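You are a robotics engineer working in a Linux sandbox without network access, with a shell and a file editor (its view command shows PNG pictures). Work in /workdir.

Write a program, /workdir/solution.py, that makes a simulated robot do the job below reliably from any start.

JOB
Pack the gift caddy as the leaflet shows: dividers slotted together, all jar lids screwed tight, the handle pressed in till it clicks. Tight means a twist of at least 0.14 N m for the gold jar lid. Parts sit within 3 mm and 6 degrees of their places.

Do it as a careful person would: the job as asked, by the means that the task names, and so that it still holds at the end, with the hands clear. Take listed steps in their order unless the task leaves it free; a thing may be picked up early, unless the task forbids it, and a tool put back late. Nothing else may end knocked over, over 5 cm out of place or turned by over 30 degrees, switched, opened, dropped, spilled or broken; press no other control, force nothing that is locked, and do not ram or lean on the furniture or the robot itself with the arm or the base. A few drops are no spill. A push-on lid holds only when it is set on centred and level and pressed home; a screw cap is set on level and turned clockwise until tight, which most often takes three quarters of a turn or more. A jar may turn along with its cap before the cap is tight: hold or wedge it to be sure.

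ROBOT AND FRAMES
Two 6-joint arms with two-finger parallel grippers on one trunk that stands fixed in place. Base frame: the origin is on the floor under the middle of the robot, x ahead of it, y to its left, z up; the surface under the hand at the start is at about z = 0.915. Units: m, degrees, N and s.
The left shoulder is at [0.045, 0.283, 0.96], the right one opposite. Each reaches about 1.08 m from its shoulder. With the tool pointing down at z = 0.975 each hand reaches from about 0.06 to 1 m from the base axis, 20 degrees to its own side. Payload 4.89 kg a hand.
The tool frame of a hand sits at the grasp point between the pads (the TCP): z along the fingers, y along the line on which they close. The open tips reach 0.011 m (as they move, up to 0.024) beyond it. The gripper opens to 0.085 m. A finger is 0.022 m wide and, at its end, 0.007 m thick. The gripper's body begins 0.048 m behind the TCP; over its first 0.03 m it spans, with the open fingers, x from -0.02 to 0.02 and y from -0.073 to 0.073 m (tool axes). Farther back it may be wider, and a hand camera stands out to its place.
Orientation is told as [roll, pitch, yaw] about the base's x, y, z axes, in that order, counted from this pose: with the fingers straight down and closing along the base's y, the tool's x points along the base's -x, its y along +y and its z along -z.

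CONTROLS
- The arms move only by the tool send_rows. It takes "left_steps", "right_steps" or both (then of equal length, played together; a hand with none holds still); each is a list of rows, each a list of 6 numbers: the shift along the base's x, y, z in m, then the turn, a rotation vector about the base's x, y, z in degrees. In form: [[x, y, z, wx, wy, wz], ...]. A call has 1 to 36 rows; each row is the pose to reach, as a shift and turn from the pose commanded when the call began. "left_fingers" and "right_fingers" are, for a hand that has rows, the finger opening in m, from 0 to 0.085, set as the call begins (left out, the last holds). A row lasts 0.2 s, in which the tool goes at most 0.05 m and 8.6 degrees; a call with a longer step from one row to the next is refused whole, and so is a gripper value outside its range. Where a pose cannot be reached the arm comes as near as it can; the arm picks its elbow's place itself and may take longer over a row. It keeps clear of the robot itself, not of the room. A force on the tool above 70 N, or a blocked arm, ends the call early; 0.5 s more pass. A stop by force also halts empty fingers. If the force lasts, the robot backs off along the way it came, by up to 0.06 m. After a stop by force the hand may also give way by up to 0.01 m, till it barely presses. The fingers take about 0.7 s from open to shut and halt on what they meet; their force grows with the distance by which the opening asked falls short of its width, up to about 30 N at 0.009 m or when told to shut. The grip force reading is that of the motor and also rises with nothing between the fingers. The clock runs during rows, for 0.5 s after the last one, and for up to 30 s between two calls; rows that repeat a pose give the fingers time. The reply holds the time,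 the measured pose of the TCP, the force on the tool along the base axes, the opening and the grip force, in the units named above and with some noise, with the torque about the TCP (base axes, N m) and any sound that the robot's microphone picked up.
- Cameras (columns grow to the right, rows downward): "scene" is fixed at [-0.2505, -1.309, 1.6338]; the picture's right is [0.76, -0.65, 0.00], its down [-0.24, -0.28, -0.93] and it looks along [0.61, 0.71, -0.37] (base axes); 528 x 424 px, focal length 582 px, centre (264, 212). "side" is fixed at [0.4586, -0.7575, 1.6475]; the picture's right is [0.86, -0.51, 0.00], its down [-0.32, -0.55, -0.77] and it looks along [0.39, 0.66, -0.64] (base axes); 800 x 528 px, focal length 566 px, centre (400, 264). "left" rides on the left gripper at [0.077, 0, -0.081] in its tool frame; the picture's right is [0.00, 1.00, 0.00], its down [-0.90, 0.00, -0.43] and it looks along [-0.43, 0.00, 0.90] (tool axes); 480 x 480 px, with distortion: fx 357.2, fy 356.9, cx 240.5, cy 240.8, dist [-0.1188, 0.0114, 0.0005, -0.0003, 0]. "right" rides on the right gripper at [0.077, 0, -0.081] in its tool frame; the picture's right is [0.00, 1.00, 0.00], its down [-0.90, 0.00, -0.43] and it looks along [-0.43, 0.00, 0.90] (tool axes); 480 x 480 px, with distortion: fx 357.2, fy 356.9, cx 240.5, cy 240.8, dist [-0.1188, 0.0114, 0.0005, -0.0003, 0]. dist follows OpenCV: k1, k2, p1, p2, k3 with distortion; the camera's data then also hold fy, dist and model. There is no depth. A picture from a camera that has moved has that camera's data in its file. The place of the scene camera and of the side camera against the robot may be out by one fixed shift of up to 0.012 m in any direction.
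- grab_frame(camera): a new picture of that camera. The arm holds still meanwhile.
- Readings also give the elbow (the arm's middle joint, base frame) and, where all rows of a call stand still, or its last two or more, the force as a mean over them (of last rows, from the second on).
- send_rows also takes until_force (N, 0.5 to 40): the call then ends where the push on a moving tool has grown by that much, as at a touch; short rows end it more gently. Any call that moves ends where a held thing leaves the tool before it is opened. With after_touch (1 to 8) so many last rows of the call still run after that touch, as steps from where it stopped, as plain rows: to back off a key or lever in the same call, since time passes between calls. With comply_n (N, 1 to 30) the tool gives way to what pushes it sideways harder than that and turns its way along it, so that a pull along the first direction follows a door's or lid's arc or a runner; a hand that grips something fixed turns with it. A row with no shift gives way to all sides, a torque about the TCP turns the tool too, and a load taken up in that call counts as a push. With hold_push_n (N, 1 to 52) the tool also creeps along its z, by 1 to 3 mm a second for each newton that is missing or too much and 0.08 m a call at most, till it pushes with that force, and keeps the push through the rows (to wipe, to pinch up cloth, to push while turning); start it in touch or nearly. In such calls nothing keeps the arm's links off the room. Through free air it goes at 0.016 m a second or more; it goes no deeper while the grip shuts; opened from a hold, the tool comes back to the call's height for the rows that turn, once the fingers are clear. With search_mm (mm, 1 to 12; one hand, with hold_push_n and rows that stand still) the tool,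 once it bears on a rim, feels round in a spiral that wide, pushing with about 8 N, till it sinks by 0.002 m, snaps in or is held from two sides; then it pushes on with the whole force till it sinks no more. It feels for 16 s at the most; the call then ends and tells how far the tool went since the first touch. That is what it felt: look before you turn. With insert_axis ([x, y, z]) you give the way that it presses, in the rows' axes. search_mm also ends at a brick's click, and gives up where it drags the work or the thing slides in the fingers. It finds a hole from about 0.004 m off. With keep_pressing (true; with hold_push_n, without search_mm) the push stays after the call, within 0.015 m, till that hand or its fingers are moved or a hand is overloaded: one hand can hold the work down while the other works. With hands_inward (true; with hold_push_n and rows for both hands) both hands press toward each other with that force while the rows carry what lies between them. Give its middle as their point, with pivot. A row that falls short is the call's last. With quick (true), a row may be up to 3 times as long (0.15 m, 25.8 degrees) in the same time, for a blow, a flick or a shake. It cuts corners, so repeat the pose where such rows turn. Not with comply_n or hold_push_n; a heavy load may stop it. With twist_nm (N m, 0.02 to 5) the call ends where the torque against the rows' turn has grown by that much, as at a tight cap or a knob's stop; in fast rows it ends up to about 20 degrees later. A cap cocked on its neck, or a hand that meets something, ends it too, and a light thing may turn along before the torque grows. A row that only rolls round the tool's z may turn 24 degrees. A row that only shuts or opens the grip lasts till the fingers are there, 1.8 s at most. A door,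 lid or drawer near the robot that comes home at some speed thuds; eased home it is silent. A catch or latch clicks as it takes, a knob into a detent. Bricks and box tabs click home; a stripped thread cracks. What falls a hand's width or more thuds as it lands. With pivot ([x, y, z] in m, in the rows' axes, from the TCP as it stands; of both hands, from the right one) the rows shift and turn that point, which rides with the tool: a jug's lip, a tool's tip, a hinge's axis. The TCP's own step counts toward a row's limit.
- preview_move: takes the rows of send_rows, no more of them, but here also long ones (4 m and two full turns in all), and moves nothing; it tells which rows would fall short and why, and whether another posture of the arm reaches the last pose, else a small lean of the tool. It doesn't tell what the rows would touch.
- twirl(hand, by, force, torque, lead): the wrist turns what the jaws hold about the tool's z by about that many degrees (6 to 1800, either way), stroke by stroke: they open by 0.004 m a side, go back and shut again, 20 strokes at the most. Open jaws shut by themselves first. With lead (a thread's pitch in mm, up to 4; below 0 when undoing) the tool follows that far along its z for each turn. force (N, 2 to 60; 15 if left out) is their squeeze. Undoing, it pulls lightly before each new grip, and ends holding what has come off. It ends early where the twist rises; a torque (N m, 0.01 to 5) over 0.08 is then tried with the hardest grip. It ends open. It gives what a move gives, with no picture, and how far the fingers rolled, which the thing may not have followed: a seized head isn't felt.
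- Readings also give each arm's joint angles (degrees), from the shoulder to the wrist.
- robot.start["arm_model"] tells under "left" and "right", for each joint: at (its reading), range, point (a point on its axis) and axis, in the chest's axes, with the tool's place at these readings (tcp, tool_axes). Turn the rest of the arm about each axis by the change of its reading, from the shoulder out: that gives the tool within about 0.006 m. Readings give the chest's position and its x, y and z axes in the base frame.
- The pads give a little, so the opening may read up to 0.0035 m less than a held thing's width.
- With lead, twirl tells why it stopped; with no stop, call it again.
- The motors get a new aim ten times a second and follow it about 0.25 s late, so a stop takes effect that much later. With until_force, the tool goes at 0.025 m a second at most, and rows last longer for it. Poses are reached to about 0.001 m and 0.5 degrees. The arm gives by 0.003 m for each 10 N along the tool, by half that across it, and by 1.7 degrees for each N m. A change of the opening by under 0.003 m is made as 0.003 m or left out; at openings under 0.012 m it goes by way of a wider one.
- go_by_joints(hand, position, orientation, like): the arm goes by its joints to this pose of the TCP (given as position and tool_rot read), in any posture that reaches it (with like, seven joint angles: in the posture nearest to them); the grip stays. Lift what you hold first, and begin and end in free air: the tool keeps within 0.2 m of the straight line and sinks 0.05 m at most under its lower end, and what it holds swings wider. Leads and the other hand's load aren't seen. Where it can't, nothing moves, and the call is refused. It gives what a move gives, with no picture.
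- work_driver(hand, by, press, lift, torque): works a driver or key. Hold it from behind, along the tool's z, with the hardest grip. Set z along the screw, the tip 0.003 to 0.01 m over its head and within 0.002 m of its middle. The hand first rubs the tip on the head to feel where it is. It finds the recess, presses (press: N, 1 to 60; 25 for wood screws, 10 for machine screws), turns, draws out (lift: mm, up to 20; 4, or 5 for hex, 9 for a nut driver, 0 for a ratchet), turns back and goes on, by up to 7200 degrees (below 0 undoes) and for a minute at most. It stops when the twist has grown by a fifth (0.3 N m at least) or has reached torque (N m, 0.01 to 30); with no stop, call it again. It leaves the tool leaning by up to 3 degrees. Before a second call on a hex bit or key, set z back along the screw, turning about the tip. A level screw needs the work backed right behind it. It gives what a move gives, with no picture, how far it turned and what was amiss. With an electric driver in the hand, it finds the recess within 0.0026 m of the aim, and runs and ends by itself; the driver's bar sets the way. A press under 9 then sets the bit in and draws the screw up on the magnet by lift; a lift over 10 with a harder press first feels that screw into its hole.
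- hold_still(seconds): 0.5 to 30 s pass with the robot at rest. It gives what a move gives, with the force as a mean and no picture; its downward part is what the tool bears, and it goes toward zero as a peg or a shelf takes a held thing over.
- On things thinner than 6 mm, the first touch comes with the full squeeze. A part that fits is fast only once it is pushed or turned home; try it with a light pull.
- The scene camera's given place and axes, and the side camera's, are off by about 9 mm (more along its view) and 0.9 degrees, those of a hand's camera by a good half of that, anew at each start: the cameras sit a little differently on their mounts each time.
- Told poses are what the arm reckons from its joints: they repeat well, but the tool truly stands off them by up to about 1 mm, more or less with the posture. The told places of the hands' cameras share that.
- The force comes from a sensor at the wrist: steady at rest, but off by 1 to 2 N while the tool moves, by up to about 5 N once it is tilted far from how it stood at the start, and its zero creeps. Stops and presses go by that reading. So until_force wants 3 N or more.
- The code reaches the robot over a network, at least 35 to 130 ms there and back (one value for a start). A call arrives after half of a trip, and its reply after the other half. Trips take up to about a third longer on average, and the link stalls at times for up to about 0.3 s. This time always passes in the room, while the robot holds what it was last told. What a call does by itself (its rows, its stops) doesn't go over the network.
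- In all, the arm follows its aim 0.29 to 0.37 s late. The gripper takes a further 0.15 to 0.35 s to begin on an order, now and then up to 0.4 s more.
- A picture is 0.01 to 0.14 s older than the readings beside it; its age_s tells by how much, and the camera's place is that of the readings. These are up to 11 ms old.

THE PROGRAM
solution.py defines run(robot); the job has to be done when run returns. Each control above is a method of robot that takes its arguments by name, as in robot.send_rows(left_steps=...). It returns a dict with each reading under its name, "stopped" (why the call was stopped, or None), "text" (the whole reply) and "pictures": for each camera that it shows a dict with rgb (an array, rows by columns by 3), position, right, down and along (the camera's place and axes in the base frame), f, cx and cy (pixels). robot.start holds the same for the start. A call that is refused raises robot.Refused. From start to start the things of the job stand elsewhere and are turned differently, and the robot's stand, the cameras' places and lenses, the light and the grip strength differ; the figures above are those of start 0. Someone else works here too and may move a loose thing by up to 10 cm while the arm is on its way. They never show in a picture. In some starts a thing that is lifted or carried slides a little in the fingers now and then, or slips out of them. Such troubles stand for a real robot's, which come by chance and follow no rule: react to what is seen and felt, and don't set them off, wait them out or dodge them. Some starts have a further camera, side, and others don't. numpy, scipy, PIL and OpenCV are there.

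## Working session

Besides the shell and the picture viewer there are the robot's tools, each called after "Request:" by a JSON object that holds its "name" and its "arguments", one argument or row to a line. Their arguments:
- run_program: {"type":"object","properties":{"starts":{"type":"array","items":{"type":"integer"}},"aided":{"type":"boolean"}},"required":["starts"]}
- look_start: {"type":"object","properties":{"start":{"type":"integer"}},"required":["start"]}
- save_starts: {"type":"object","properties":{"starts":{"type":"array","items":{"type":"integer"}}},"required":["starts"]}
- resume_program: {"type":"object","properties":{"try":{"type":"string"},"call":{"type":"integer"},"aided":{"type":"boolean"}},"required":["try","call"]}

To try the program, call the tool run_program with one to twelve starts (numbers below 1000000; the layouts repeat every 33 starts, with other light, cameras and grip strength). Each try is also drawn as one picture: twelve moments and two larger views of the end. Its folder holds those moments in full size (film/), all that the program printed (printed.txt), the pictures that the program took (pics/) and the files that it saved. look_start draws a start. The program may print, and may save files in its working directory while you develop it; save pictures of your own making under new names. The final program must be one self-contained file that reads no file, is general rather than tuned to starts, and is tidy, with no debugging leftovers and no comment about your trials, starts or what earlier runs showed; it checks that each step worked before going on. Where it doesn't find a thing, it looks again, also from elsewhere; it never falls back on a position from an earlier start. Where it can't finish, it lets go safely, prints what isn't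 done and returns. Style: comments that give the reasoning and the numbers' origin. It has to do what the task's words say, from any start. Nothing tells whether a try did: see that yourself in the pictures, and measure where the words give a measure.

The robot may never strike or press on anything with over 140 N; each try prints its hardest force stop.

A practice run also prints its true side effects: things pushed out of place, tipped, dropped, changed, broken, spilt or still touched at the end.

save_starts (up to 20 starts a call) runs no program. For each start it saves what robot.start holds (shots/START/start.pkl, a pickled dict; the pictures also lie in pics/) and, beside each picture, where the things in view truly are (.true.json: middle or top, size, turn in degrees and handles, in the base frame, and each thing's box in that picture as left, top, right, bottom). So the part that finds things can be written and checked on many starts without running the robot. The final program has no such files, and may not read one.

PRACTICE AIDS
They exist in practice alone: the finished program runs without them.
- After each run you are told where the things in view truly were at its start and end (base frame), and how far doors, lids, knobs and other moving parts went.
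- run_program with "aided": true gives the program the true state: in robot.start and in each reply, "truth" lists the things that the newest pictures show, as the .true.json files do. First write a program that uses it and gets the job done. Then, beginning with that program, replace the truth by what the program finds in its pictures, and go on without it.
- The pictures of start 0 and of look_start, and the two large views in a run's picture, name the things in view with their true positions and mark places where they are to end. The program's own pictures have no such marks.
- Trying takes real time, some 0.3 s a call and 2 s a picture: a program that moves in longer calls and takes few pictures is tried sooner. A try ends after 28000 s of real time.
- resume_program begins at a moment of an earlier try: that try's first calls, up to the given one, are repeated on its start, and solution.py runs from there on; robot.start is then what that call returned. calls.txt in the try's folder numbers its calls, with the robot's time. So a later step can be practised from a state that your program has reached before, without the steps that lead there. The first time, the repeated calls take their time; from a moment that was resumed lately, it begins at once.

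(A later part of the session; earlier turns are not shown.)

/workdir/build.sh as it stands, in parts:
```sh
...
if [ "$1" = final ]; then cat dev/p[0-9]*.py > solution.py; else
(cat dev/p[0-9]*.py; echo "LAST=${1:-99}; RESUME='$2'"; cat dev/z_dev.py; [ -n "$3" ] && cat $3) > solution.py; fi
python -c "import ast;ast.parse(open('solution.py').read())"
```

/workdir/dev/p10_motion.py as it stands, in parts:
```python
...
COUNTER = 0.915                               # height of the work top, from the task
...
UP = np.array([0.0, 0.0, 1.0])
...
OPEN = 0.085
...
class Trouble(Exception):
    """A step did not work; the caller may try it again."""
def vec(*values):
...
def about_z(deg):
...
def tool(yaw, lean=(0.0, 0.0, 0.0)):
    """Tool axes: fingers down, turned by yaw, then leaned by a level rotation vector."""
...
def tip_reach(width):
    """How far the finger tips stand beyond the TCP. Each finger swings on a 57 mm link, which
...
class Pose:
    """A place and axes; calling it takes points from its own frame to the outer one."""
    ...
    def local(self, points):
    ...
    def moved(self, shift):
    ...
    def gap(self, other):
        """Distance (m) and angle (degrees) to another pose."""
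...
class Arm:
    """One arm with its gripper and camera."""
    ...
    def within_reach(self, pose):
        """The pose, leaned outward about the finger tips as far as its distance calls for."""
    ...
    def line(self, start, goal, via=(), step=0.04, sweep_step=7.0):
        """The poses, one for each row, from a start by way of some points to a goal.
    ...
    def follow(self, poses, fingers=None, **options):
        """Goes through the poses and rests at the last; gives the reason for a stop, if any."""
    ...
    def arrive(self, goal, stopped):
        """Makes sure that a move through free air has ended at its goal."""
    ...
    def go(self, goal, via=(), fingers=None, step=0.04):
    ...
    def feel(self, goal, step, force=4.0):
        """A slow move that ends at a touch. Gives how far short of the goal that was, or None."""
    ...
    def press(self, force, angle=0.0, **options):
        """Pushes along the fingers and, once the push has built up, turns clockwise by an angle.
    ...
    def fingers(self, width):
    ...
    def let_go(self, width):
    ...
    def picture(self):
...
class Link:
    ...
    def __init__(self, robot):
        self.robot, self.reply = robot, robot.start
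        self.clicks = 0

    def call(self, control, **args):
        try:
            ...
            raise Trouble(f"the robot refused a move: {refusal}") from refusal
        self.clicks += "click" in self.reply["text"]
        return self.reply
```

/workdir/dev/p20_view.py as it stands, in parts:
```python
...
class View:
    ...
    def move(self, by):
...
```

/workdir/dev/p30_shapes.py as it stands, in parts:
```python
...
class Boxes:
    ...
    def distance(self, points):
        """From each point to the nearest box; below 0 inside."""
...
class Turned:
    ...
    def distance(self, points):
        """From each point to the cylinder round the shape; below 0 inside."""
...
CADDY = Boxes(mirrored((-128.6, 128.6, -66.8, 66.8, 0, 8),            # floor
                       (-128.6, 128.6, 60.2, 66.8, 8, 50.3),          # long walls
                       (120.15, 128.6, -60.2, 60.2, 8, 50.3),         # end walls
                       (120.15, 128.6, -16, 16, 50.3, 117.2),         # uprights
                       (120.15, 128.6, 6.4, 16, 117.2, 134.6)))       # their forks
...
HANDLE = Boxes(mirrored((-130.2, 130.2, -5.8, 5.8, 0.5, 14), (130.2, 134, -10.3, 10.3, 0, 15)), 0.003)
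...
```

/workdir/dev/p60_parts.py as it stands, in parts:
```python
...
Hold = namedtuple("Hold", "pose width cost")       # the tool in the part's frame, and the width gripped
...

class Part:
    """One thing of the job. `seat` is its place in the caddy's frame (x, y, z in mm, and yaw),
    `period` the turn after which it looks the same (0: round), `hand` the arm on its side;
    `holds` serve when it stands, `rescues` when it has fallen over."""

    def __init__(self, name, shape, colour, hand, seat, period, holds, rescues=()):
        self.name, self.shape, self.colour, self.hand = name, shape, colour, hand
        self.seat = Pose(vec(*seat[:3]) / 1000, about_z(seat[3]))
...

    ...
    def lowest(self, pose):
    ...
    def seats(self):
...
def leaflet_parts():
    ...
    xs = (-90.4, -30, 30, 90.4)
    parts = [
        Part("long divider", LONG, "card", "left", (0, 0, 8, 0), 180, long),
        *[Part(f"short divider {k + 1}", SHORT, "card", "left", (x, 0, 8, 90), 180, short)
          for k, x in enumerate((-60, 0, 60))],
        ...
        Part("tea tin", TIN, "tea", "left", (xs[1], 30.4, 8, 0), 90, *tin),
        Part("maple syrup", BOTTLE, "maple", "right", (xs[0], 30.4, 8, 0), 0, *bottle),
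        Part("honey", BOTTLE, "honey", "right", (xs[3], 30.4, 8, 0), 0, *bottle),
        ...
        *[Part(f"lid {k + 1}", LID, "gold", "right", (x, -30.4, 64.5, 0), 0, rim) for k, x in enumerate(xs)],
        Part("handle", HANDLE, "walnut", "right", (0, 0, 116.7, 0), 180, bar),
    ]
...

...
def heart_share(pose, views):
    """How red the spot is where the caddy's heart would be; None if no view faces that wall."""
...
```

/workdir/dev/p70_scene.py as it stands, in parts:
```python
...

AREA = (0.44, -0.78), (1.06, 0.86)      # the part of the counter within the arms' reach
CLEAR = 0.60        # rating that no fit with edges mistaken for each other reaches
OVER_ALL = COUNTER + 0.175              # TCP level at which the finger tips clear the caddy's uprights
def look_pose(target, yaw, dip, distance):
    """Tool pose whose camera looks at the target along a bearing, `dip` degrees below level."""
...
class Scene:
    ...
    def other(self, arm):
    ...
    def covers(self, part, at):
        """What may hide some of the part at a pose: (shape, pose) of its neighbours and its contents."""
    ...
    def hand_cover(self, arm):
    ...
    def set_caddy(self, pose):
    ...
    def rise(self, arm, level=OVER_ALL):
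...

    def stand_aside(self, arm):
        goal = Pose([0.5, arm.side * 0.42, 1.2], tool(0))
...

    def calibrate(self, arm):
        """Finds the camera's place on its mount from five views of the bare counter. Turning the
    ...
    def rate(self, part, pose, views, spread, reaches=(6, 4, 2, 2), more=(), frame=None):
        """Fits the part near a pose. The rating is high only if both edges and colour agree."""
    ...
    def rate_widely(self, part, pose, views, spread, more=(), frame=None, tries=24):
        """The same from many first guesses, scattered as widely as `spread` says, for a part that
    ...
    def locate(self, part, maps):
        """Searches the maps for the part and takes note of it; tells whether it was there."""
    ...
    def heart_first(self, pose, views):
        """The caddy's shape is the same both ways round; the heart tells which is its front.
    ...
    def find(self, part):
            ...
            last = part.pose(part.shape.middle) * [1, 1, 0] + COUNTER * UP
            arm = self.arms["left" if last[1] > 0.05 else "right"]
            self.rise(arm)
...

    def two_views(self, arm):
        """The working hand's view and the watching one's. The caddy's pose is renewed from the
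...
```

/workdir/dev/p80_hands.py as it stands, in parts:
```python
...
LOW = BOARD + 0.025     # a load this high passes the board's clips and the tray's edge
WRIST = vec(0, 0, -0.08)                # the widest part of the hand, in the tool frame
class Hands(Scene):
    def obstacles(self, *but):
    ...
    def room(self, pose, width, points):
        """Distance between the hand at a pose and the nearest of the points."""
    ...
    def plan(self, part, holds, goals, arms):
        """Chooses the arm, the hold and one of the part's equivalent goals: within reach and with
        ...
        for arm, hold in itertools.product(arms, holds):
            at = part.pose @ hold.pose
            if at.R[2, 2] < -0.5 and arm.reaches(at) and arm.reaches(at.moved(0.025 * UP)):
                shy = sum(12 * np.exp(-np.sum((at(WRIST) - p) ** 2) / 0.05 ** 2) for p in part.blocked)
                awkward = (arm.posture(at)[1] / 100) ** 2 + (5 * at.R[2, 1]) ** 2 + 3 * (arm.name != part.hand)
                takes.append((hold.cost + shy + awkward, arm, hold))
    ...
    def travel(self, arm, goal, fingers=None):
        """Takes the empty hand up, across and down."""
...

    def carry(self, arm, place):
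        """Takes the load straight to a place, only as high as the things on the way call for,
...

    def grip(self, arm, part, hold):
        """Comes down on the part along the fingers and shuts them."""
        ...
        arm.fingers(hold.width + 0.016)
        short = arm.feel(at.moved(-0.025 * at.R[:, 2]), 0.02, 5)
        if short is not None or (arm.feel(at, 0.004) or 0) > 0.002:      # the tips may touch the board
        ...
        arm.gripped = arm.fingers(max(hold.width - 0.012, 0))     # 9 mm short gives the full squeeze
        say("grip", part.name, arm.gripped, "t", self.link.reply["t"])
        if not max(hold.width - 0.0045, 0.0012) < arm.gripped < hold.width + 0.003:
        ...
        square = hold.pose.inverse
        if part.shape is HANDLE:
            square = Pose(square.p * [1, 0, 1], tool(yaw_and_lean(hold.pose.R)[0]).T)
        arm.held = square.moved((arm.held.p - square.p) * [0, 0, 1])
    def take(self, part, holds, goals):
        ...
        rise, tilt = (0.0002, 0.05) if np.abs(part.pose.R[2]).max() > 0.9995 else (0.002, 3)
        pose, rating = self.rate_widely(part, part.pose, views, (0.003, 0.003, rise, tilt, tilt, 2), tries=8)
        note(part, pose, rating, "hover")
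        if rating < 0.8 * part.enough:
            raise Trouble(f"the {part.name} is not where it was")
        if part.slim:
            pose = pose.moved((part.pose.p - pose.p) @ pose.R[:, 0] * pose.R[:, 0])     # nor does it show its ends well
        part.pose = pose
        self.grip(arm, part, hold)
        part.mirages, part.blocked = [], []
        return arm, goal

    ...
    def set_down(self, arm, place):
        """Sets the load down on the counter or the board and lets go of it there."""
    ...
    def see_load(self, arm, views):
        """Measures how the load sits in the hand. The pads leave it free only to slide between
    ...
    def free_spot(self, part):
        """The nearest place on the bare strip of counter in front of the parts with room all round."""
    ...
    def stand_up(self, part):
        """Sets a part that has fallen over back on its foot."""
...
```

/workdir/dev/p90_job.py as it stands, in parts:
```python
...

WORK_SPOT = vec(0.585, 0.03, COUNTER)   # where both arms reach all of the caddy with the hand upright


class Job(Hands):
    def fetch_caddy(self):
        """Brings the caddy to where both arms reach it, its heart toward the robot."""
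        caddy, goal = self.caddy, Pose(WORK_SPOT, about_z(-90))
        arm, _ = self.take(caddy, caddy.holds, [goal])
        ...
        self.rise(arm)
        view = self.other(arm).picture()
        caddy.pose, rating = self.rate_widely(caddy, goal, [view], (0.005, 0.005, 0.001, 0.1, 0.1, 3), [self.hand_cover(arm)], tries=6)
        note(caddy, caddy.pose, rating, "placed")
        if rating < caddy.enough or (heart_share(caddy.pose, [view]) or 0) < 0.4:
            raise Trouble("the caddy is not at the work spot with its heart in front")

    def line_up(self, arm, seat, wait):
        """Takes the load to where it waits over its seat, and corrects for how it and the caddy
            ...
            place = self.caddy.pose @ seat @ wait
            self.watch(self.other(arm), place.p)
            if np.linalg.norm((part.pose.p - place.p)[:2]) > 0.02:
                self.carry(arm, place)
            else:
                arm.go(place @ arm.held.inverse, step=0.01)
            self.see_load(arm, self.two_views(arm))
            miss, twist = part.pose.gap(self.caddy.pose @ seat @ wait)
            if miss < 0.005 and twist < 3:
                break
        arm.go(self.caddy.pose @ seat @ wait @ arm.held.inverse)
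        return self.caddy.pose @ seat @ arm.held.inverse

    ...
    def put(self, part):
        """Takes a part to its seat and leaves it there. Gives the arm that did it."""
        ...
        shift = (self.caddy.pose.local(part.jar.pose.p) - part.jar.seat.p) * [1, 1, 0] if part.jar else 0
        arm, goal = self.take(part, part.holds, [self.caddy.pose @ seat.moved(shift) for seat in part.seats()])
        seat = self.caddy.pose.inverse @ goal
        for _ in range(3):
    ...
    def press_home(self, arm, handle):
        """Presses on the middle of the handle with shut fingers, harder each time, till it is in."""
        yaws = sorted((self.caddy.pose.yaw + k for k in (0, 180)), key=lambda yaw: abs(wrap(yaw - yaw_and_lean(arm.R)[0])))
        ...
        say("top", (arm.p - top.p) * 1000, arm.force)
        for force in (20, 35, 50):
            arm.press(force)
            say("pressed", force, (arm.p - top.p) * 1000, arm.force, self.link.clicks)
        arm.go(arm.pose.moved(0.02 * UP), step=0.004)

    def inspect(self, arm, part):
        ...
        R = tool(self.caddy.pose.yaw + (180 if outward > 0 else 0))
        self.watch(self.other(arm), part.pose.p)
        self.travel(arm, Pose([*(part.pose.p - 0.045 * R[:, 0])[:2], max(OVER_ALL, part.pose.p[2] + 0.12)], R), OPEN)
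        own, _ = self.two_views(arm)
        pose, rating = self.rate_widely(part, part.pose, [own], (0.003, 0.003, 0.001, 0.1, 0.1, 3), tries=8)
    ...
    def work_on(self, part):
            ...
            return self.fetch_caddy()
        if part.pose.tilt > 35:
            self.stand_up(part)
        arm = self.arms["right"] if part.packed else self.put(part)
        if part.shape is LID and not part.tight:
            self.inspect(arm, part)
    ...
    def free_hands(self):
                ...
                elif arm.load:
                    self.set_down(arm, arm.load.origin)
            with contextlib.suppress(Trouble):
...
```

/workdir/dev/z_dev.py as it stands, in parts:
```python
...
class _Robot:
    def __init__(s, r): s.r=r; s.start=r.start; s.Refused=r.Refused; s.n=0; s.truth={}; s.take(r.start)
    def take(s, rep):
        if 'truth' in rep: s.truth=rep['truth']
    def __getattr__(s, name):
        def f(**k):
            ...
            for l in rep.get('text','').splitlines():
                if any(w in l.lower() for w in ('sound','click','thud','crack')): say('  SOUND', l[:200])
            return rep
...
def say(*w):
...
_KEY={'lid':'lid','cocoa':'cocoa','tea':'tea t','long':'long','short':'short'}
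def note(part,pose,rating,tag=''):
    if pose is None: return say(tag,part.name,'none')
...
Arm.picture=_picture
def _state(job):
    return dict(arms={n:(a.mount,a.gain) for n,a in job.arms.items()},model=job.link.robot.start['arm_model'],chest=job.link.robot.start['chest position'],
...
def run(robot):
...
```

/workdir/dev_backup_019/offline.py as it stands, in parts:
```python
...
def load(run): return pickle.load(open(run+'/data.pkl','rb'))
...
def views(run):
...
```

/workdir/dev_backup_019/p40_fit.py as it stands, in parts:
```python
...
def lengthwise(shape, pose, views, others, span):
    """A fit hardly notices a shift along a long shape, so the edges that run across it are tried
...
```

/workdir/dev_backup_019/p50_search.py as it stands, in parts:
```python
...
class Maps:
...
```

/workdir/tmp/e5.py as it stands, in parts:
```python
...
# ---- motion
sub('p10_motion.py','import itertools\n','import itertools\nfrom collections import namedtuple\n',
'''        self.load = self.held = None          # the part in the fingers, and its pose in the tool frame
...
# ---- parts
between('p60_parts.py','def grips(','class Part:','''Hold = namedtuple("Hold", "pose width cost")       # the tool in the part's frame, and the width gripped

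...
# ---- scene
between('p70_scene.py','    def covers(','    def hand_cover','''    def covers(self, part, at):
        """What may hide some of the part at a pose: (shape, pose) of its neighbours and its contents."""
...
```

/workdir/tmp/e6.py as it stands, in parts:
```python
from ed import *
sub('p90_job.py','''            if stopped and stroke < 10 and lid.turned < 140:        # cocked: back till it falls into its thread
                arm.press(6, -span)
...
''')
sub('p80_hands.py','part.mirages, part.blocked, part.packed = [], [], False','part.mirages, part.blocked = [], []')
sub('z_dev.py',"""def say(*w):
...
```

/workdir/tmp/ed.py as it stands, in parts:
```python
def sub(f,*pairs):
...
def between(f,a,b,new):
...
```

View /workdir/tmp/a.png

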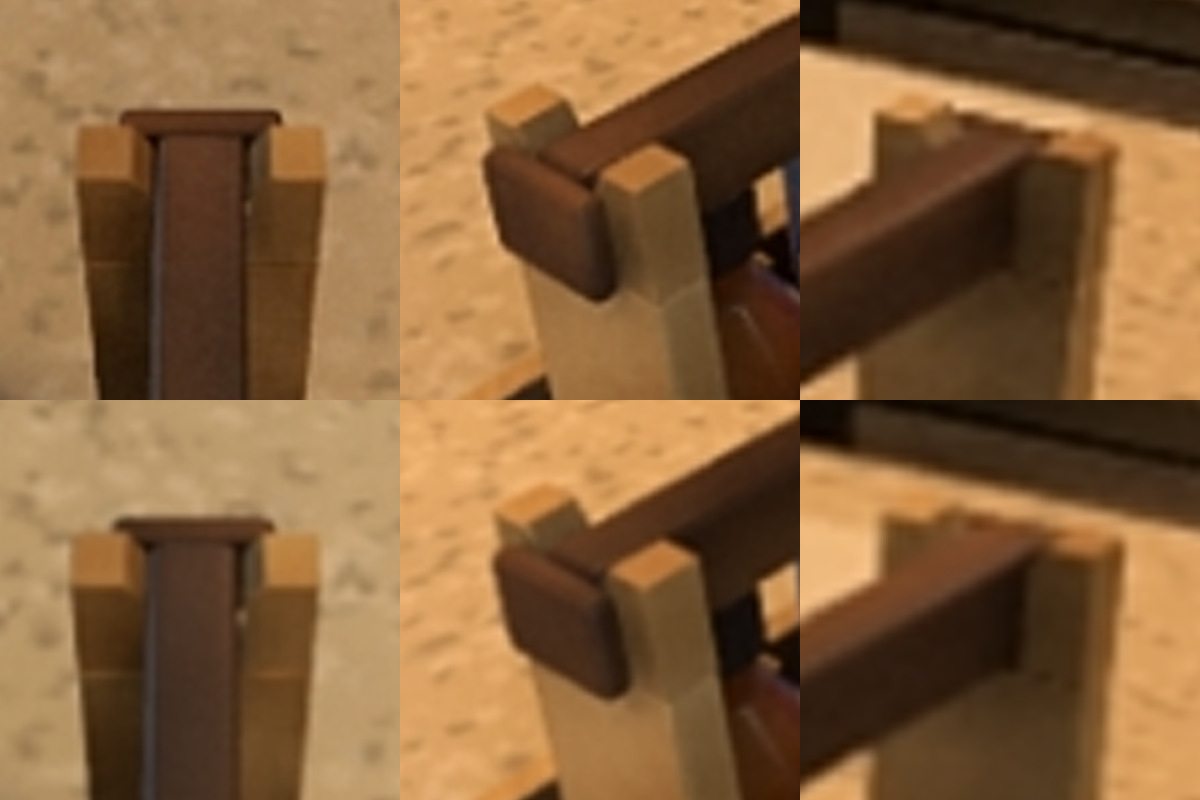

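```bash
cd /workdir
cd tmp; cat > e7.py <<'E'
from ed import *
sub('p10_motion.py','        self.clicks = 0\n','        self.snapped = False        # whether the microphone has heard a push fit go home\n',
'''        self.clicks += "click" in self.reply["text"]''','''        self.snapped |= "heard: snap" in self.reply["text"]''')
# parts: no fixed hand, rescue holds for dividers
sub('p60_parts.py','''`period` the turn after which it looks the same (0: round), `hand` the arm on its side;
    `holds` serve when it stands, `rescues` when it has fallen over."""''','''`period` the turn after which it looks the same (0: round); `holds` serve when it stands,
    `rescues` when it has fallen over."""''','colour, hand, seat','colour, seat','self.colour, self.hand = name, shape, colour, hand','self.colour = name, shape, colour',
' "left", (',' (',' "right", (',' (',
'''class Part:''','''def edgewise(x):
    """Holds on a divider that lies flat: by its long edges, x mm off its middle, tips flush with its far face."""
    found = []
    for end, face, way in itertools.product((-1, 1), repeat=3):
        R = np.array([[way * face, 0, 0], [0, 0, -way], [0, face, 0]], float).T
        found.append(Hold(Pose(vec(end * x / 1000, face * (0.0015 - tip_reach(0.042)), 0.021), R), 0.042, 0))
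    return found


class Part:''','180, long)','180, long, edgewise(45))','180, short)','180, short, edgewise(37))')
# scene
between('p70_scene.py','    def stand_aside(','    def calibrate(','''    def arm_for(self, spot):
        return self.arms["left" if spot[1] > WORK_SPOT[1] else "right"]

    def stand_aside(self, arm):
        goal = Pose([0.46, arm.side * 0.42, 1.2], tool(0))
        if arm.pose.gap(goal)[0] > 0.01:
            self.rise(arm)
            arm.go(goal, fingers=OPEN)

    def watch(self, arm, spot):
        """Sets an idle arm's camera where it sees a spot of the caddy from the side, with its
        fingers 0.17 m short of it: out of the way of a hand that works there."""
        goal = look_pose(vec(spot[0], spot[1], COUNTER + 0.075), -arm.side * 52, 32, 0.36)
        if arm.pose.gap(goal)[0] > 0.01:
            self.rise(arm)
            arm.go(goal, fingers=OPEN)

''')
sub('p70_scene.py','arm = self.arms["left" if last[1] > 0.05 else "right"]','arm = self.arm_for(last)',
'AREA = (0.44, -0.78)','AREA = (0.42, -0.78)','CLEAR = 0.60 ','WORK_SPOT = vec(0.585, 0.03, COUNTER)   # where both arms reach all of the caddy with the hand upright\nCLEAR = 0.60 ',
'''        if part.slim:
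            pose = lengthwise(part.shape, pose, views, self.covers(part, pose), 0.04)
''','''        if part.slim:
            pose = lengthwise(part.shape, pose, views, self.covers(part, pose), 0.04)
        if part.slim and pose.tilt > 35:        # only its slots tell which edge is the top
            ways = pose, pose.turned(180 * pose.R[:, 1], pose(part.shape.middle))
            pose = max((self.rate(part, way, views, (0.002,) * 3 + (1,) * 3) for way in ways), key=lambda f: f[1])[0]
''')
between('p70_scene.py','    def two_views(','def note(','''    def see_caddy(self, arm, spot, both):
        """Renews the caddy's pose from the working hand's view, so that the arm's own errors drop
        out, and gives the views. The other hand looks too if asked or if the first is in doubt.
        The arms disagree by about 1 mm, so its camera is moved to where it sees the same pose."""
        caddy, own = self.caddy, arm.picture()
        spread, reaches = (0.002, 0.002, 0.0008, 0.1, 0.1, 0.5), (8, 5, 3, 2, 2, 2)
        pose, own_rating = self.rate(caddy, caddy.pose, [own], spread, reaches)
        note(caddy, pose, own_rating, "own")
        if own_rating > 0.4 and not both:       # shifted lengthwise, it would still have half its edges in line
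            self.set_caddy(pose)
            return [own]
        self.watch(self.other(arm), spot)
        side = self.other(arm).picture()
        for searched in (False, True):
            seen, side_rating = self.rate(caddy, caddy.pose, [side], spread, reaches, [self.hand_cover(arm)])
            pose, own_rating = self.rate(caddy, seen, [own], spread, reaches)
            note(caddy, seen, side_rating, "side")
            if max(side_rating, own_rating) > (0.2 if searched else 0.33):
                break
            if searched or not self.locate(caddy, Maps([own, side], pose.p[:2] - 0.13, pose.p[:2] + 0.13)):
                caddy.sure = False
                raise Trouble("the caddy is not where it was")
        self.set_caddy(pose if own_rating > 0.25 else seen)
        if side_rating > 0.25:
            side.move(caddy.pose @ seen.inverse)
        side.weight = 0.5
        return [own, side]


''')
# hands
sub('p80_hands.py','3 * (arm.name != part.hand)','3 * (arm is not self.arm_for(at.p))')
between('p80_hands.py','    def carry(','    def grip(','''    def carry(self, arm, place, by=None):
        """Takes the load to a place, by way of another if one is given, and only as high as the
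        things on the way call for, so that a slip would be a short fall."""
        part, points = arm.load, self.obstacles(arm.load)
        goal, turned = place @ arm.held.inverse, (by or place) @ arm.held.inverse

        def at_height(pose, z):
            return arm.within_reach(Pose([*pose.p[:2], z], pose.R))

        def clear(pose):
            at = pose @ arm.held
            near = at.local(points[np.linalg.norm(points - at(part.body.middle), axis=1) < part.body.radius + 0.02])
            return min([1.0, *part.body.distance(near)]) > 0.012 and self.room(pose, arm.gripped, points) > 0.008

        def needed(pose):
            z = pose.p[2] + LOW - part.lowest(pose @ arm.held)
            while not clear(at_height(pose, z)) and z < OVER_ALL + 0.08:
                z += 0.005
            return z

        # It turns only after a third of the way, clear of what stands behind the parts.
        stops = [arm.aim, arm.aim.moved((turned.p - arm.aim.p) / 3), turned] + [goal] * (by is not None)
        stops = [Pose([*stop.p[:2], arm.aim.p[2]], stop.R) for stop in stops]
        track = [arm.aim] + [pose for a, b in zip(stops, stops[1:]) for pose in arm.line(a, b, step=0.025)]
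        heights = [needed(pose) for pose in track]
        corners = [arm.aim, *[at_height(pose, max(heights[max(k - 1, 0):k + 2])) for k, pose in enumerate(track)], goal]
        poses = []
        for a, b in zip(corners, corners[1:]):
            steep = abs(a.p[2] - b.p[2]) > 0.012
            poses += arm.line(a, b, step=0.016) if steep or a.gap(b)[1] > 8 or a.gap(b)[0] > 0.04 else [b]
        arm.arrive(goal, arm.follow(poses))

''')
between('p80_hands.py','        short = arm.feel(at.moved(-0.025','        say("grip"','''        # A flat divider leaves the tips only 3 mm, so they feel for the counter beside it.
        flat = hold in part.rescues and part.slim
        late = tip_reach(hold.width) - tip_reach(hold.width + 0.016)        # what they stretch by in shutting
        deepest = at.moved(flat * (late + 0.003) * at.R[:, 2])
        if (arm.feel(at.moved(-0.025 * at.R[:, 2]), 0.02, 5) is not None
                or arm.feel(at, 0.004) is not None and arm.pose.gap(at)[0] > 0.002):
            part.blocked.append(at(WRIST))
            raise Trouble(f"the way to the {part.name} is blocked")
        if flat:
            arm.feel(deepest, 0.001)
            say("floor", (arm.p - at.p) * 1000)
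            arm.go(arm.pose.moved(-(late - 0.0005) * at.R[:, 2]))
        # Asking for 9 mm less gives the full squeeze; an edge gets the least there is.
        arm.gripped = arm.fingers(max(hold.width - (0.004 if flat else 0.012), 0))
''')
between('p80_hands.py','    def take(','        at = part.pose @ hold.pose\n        over','''    def take(self, part, holds, goals, giver=None):
        """Grips the part after a fresh look at it. Gives the arm and the goal chosen."""
        arm, hold, goal = self.plan(part, holds, goals, [a for a in self.arms.values() if a is not giver])
        if not giver and (part.pose.p - self.other(arm).p)[1] * arm.side < 0.3:
            self.stand_aside(self.other(arm))
''')
sub('p80_hands.py','''        pose, rating = self.rate_widely(part, part.pose, views, (0.003, 0.003, rise, tilt, tilt, 2), tries=8)
''','''        more = [self.hand_cover(giver)] if giver else []
        pose, rating = self.rate_widely(part, part.pose, views, (0.003, 0.003, rise, tilt, tilt, 2), more, tries=8)
''','        if part.slim:\n            pose = pose.moved((part','        if part.slim and pose.tilt < 35:\n            pose = pose.moved((part')
open('/workdir/dev/p80_hands.py','a').write('''
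    def hand_over(self, part, goals):
        """Takes a divider that lies flat by its edges, and holds it upright for the other hand to
        take by its faces. The giving hand points ahead, high enough for its wrist to clear the counter."""
        giver = self.arm_for(part.pose.p)
        meetings = [Pose([0.64, WORK_SPOT[1] + giver.side * 0.2, 1.09], about_z(yaw)) for yaw in (-90, 90)]
        giver, meeting = self.take(part, part.rescues, meetings, self.other(giver))
        self.carry(giver, meeting.turned([0, 90, 0], meeting.p))
        giver.go(meeting @ giver.held.inverse)
        near = part.pose.local(giver.p)[0]
        taker, goal = self.take(part, [hold for hold in part.holds if hold.pose.p[0] * np.sign(near) < -0.02], goals, giver)
        giver.let_go(0.06)
        giver.go(giver.aim.moved(-0.08 * giver.R[:, 2]), step=0.02)
        self.stand_aside(giver)
        part.origin = None
        return taker, goal
''')
# job
sub('p90_job.py','WORK_SPOT = vec(0.585, 0.03, COUNTER)   # where both arms reach all of the caddy with the hand upright\n\n\n','',
'''        """Brings the caddy to where both arms reach it, its heart toward the robot."""
        caddy, goal = self.caddy, Pose(WORK_SPOT, about_z(-90))''','''        """Brings the caddy to where both arms reach it. Its heart is turned away from the robot, which
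        puts the jars' row next to the tray: jars and lids then need not pass over anything."""
        caddy, goal = self.caddy, Pose(WORK_SPOT, about_z(90))''',
'''        view = self.other(arm).picture()
''','''        self.watch(self.other(arm), WORK_SPOT)
        view = self.other(arm).picture()
''','''        if rating < caddy.enough or (heart_share(caddy.pose, [view]) or 0) < 0.4:
            raise Trouble("the caddy is not at the work spot with its heart in front")''','''        if rating < caddy.enough or self.heart_first(caddy.pose, [view]) is not caddy.pose:
            raise Trouble("the caddy is not at the work spot the right way round")''')
between('p90_job.py','            self.watch(self.other(arm), place.p)\n','            miss, twist = part.pose.gap(self.caddy','''            if np.linalg.norm((part.pose.p - place.p)[:2]) > 0.02:
                if (arm.p - place.p)[1] * arm.side > 0.05:
                    self.watch(self.other(arm), place.p)
                else:
                    self.stand_aside(self.other(arm))
                self.carry(arm, place, self.doorstep(part, place))
            else:
                arm.go(place @ arm.held.inverse, step=0.01)
            self.see_load(arm, self.see_caddy(arm, place.p, both=True))
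''')
sub('p90_job.py','    def line_up(','''    def doorstep(self, part, place):
        """Where a load comes to before it goes in over the caddy's far wall, the shortest way to
        its place; None for one that is over the caddy already."""
        caddy = self.caddy.pose
        if (np.abs(caddy.local(part.pose.p)[:2]) < CADDY.hi.max(0)[:2]).all():
            return None
        away = caddy.R[:, 1] * np.sign(caddy.R[0, 1])
        return place.moved((CADDY.hi[:, 1].max() + 0.02 - ((place(part.body.hull) - caddy.p) @ away).min()) * away)

    def line_up(''',
'''        arm, goal = self.take(part, part.holds, [self.caddy.pose @ seat.moved(shift) for seat in part.seats()])
''','''        goals = [self.caddy.pose @ seat.moved(shift) for seat in part.seats()]
        arm, goal = self.hand_over(part, goals) if part.pose.tilt > 35 else self.take(part, part.holds, goals)
        self.link.snapped = False
''','''        self.watch(self.other(arm), part.pose.p)
        self.travel(arm, Pose([*(part''','''        self.travel(arm, Pose([*(part''','own, _ = self.two_views(arm)','own = self.see_caddy(arm, part.pose.p, both=False)[0]',
'        if part.pose.tilt > 35:\n            self.stand_up(part)\n        arm = self.arms["right"] if part.packed else self.put(part)\n',
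'''        if part.pose.tilt > 35 and not part.slim:
            self.stand_up(part)
        if part.packed:
            arm = self.arms["right"]
            self.stand_aside(self.other(arm))
        else:
            arm = self.put(part)
''','if part.shape is HANDLE:\n            self.press_home','if part.shape is HANDLE and not self.link.snapped:\n            self.press_home',
'''        for force in (20, 35, 50):
            arm.press(force)
            say("pressed", force, (arm.p - top.p) * 1000, arm.force, self.link.clicks)
        arm.go(arm.pose.moved(0.02 * UP), step=0.004)
''','''        for force in (20, 35, 52):              # push fits take up to 45 N
            if not self.link.snapped:
                arm.press(force)
                say("pressed", force, (arm.p - top.p) * 1000, arm.force, self.link.snapped)
        arm.go(arm.pose.moved(0.02 * UP), step=0.004)
        if not self.link.snapped:
            raise Trouble("the handle has not clicked")
''','harder each time, till it is in.','harder each time, till it clicks.','self.set_down(arm, arm.load.origin)','self.set_down(arm, arm.load.origin or Pose(self.free_spot(arm.load), about_z(arm.load.pose.yaw)))')
sub('p60_parts.py','(0, 0, 116.7, 0)','(0, 0, 117.5, 0)')
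sub('z_dev.py',"('sound','click','thud','crack')","('sound','heard')","def _state(job):","""DROPS={}
_follow=Arm.follow
def _follow2(self,poses,fingers=None,**o):
    part=self.load
    if part is not None and DROPS.get(part.name) and len(poses)>14 and not o:
        f=DROPS[part.name].pop(0)
        if f is not None:
            k=int(f*len(poses)) if f>=0 else len(poses)+int(f); k=max(k,5)
            _follow(self,poses[:k-3]); self.load=None; w=self.width
            _follow(self,poses[k-3:k+1],w+0.012); part.pose=self.pose@self.held; self.fingers(0)
            raise Trouble(f'the {part.name} was dropped (test) at {k}/{len(poses)}')
    return _follow(self,poses,fingers,**o)
Arm.follow=_follow2
def _state(job):""")
E
python e7.py; cd ..; cat > dev/x8.py <<'E'
_st=Job.steps
def _steps(self):
    p=self.parts[2]; p.pose=Pose([0.62,0.2,0.92]); p.sure=False
    return _st(self)
Job.steps=_steps
MAXT=2
E
./build.sh 5 /workdir/runs/020_start4/s4.pkl dev/x8.py; cat > tmp/t16.py <<'E'
from common import *
for h in edgewise(37): print(round(np.linalg.det(h.pose.R)),end=' ')
E
cd tmp; python t16.py
```

```text
1 1 1 1 1 1 1 1 
```

```bash
cd /workdir && ls && ls dev runs | head -80 && wc -l dev/*.py solution.py && cat build.sh
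```

```text
build.sh
dev
dev_backup_017
dev_backup_019
lg.sh
pics
runs
shots
solution.py
start0
tmp
dev:
offline.py
p10_motion.py
p20_view.py
p30_shapes.py
p40_fit.py
p50_search.py
p60_parts.py
p70_scene.py
p80_hands.py
p90_job.py
x1.py
x2.py
x3.py
x4.py
x5.py
x6.py
x7.py
x8.py
x_base.py
x_collect.py
z_dev.py

runs:
003_start10
004_start0
005_start0
005_start10
006_start13
006_start15
006_start17
006_start18
006_start19
006_start29
006_start31
006_start5
007_start5
008_start0
009_start0
010_start0
011_start0
012_start0
013_start0
014_start0
015_start0
016_start0
017_start1
017_start2
017_start3
017_start4
017_start5
017_start6
018_start1
018_start2
018_start4
018_start5
019_start2
019_start5
019_start7
020_start10
020_start4
020_start7
    67 dev/offline.py
   295 dev/p10_motion.py
   184 dev/p20_view.py
   142 dev/p30_shapes.py
   114 dev/p40_fit.py
   100 dev/p50_search.py
   135 dev/p60_parts.py
   250 dev/p70_scene.py
   207 dev/p80_hands.py
   262 dev/p90_job.py
    26 dev/x1.py
    38 dev/x2.py
    17 dev/x3.py
    51 dev/x4.py
    55 dev/x5.py
     5 dev/x6.py
     8 dev/x7.py
     6 dev/x8.py
    41 dev/x_base.py
    54 dev/x_collect.py
    76 dev/z_dev.py
  1772 solution.py
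  3905 total
#!/bin/bash
# build.sh [final | LAST [RESUME]]
cd /workdir
if [ "$1" = final ]; then cat dev/p[0-9]*.py > solution.py; else
(cat dev/p[0-9]*.py; echo "LAST=${1:-99}; RESUME='$2'"; cat dev/z_dev.py; [ -n "$3" ] && cat $3) > solution.py; fi
python -c "import ast;ast.parse(open('solution.py').read())"
```

Request:
{"name": "resume_program", "arguments": {
  "try": "020_start4",
  "call": 135,
  "aided": true
}}

```text
start 4: the program ran to its end; ended at 625 s after 178 calls; force stops 0; side effects: caddy short1 is still touched; picture: runs/021_start4/film.png
truly, at the start (base frame, m): pine gift caddy middle [0.747, 0.168, 0.983], turned 15.0 degrees; long card divider middle [0.879, 0.593, 0.945], turned -81.0 degrees; short card divider middle [0.809, 0.652, 0.945], turned -81.0 degrees; short card divider middle [0.755, 0.644, 0.945], turned -81.0 degrees; short card divider middle [0.7, 0.635, 0.945], turned -81.0 degrees; strawberry jam jar middle [0.838, -0.25, 0.957], turned -94.0 degrees; apricot jam jar middle [0.847, -0.111, 0.957], turned -94.0 degrees; blueberry jam jar middle [0.925, -0.36, 0.957], turned 171.0 degrees; mint jelly jar middle [0.842, -0.181, 0.957], turned -94.0 degrees; maple syrup bottle middle [0.921, -0.151, 0.97], turned -94.0 degrees; blue tea tin middle [0.761, 0.498, 0.962], turned -81.0 degrees; teal cocoa tin middle [0.836, 0.51, 0.962], turned -81.0 degrees; honey bottle middle [0.911, -0.29, 0.97], turned -94.0 degrees; gold jar lid middle [0.775, -0.106, 0.93], turned -94.0 degrees; gold jar lid middle [0.771, -0.176, 0.93], turned -94.0 degrees; gold jar lid middle [0.766, -0.246, 0.93], turned -94.0 degrees
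truly, at the end (base frame, m): pine gift caddy middle [0.583, 0.014, 0.983], turned -90.0 degrees; long card divider middle [0.582, 0.014, 0.944], turned 90.0 degrees; short card divider middle [0.809, 0.652, 0.945], turned -81.0 degrees; short card divider middle [0.584, 0.013, 1.004], turned 180.0 degrees; short card divider middle [0.583, 0.074, 0.944], turned 180.0 degrees; strawberry jam jar middle [0.838, -0.25, 0.957], turned -94.0 degrees; apricot jam jar middle [0.847, -0.111, 0.957], turned -94.0 degrees; blueberry jam jar middle [0.925, -0.36, 0.957], turned 171.0 degrees; mint jelly jar middle [0.842, -0.181, 0.957], turned -94.0 degrees; maple syrup bottle middle [0.921, -0.151, 0.97], turned -94.0 degrees; blue tea tin middle [0.761, 0.498, 0.962], turned -81.0 degrees; teal cocoa tin middle [0.836, 0.51, 0.962], turned -81.0 degrees; honey bottle middle [0.911, -0.29, 0.97], turned -94.0 degrees; gold jar lid middle [0.775, -0.106, 0.93], turned -94.0 degrees; gold jar lid middle [0.771, -0.176, 0.93], turned -94.0 degrees; gold jar lid middle [0.766, -0.246, 0.93], turned -94.0 degrees
nts, *again, handle]], self.end]
                                            ~~~~~~~~~~~~^^^^^^
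  File "solution.py", line 1662, in attempt
    say("TROUBLE", trouble, part.pose.p if part.pose else None, "t", self.link.reply["t"])
    ~~~^^^^^^^^^^^^^^^^^^^^^^^^^^^^^^^^^^^^^^^^^^^^^^^^^^^^^^^^^^^^^^^^^^^^^^^^^^^^^^^^^^^
  File "solution.py", line 1714, in say
    if _T[0]>MAXT: _L.write('ABORT '+str(w)+'\n'); _L.flush(); raise RuntimeError('too many troubles')
                                                               ^^^^^^^^^^^^^^^^^^^^^^^^^^^^^^^^^^^^^^^
RuntimeError: too many troubles
```

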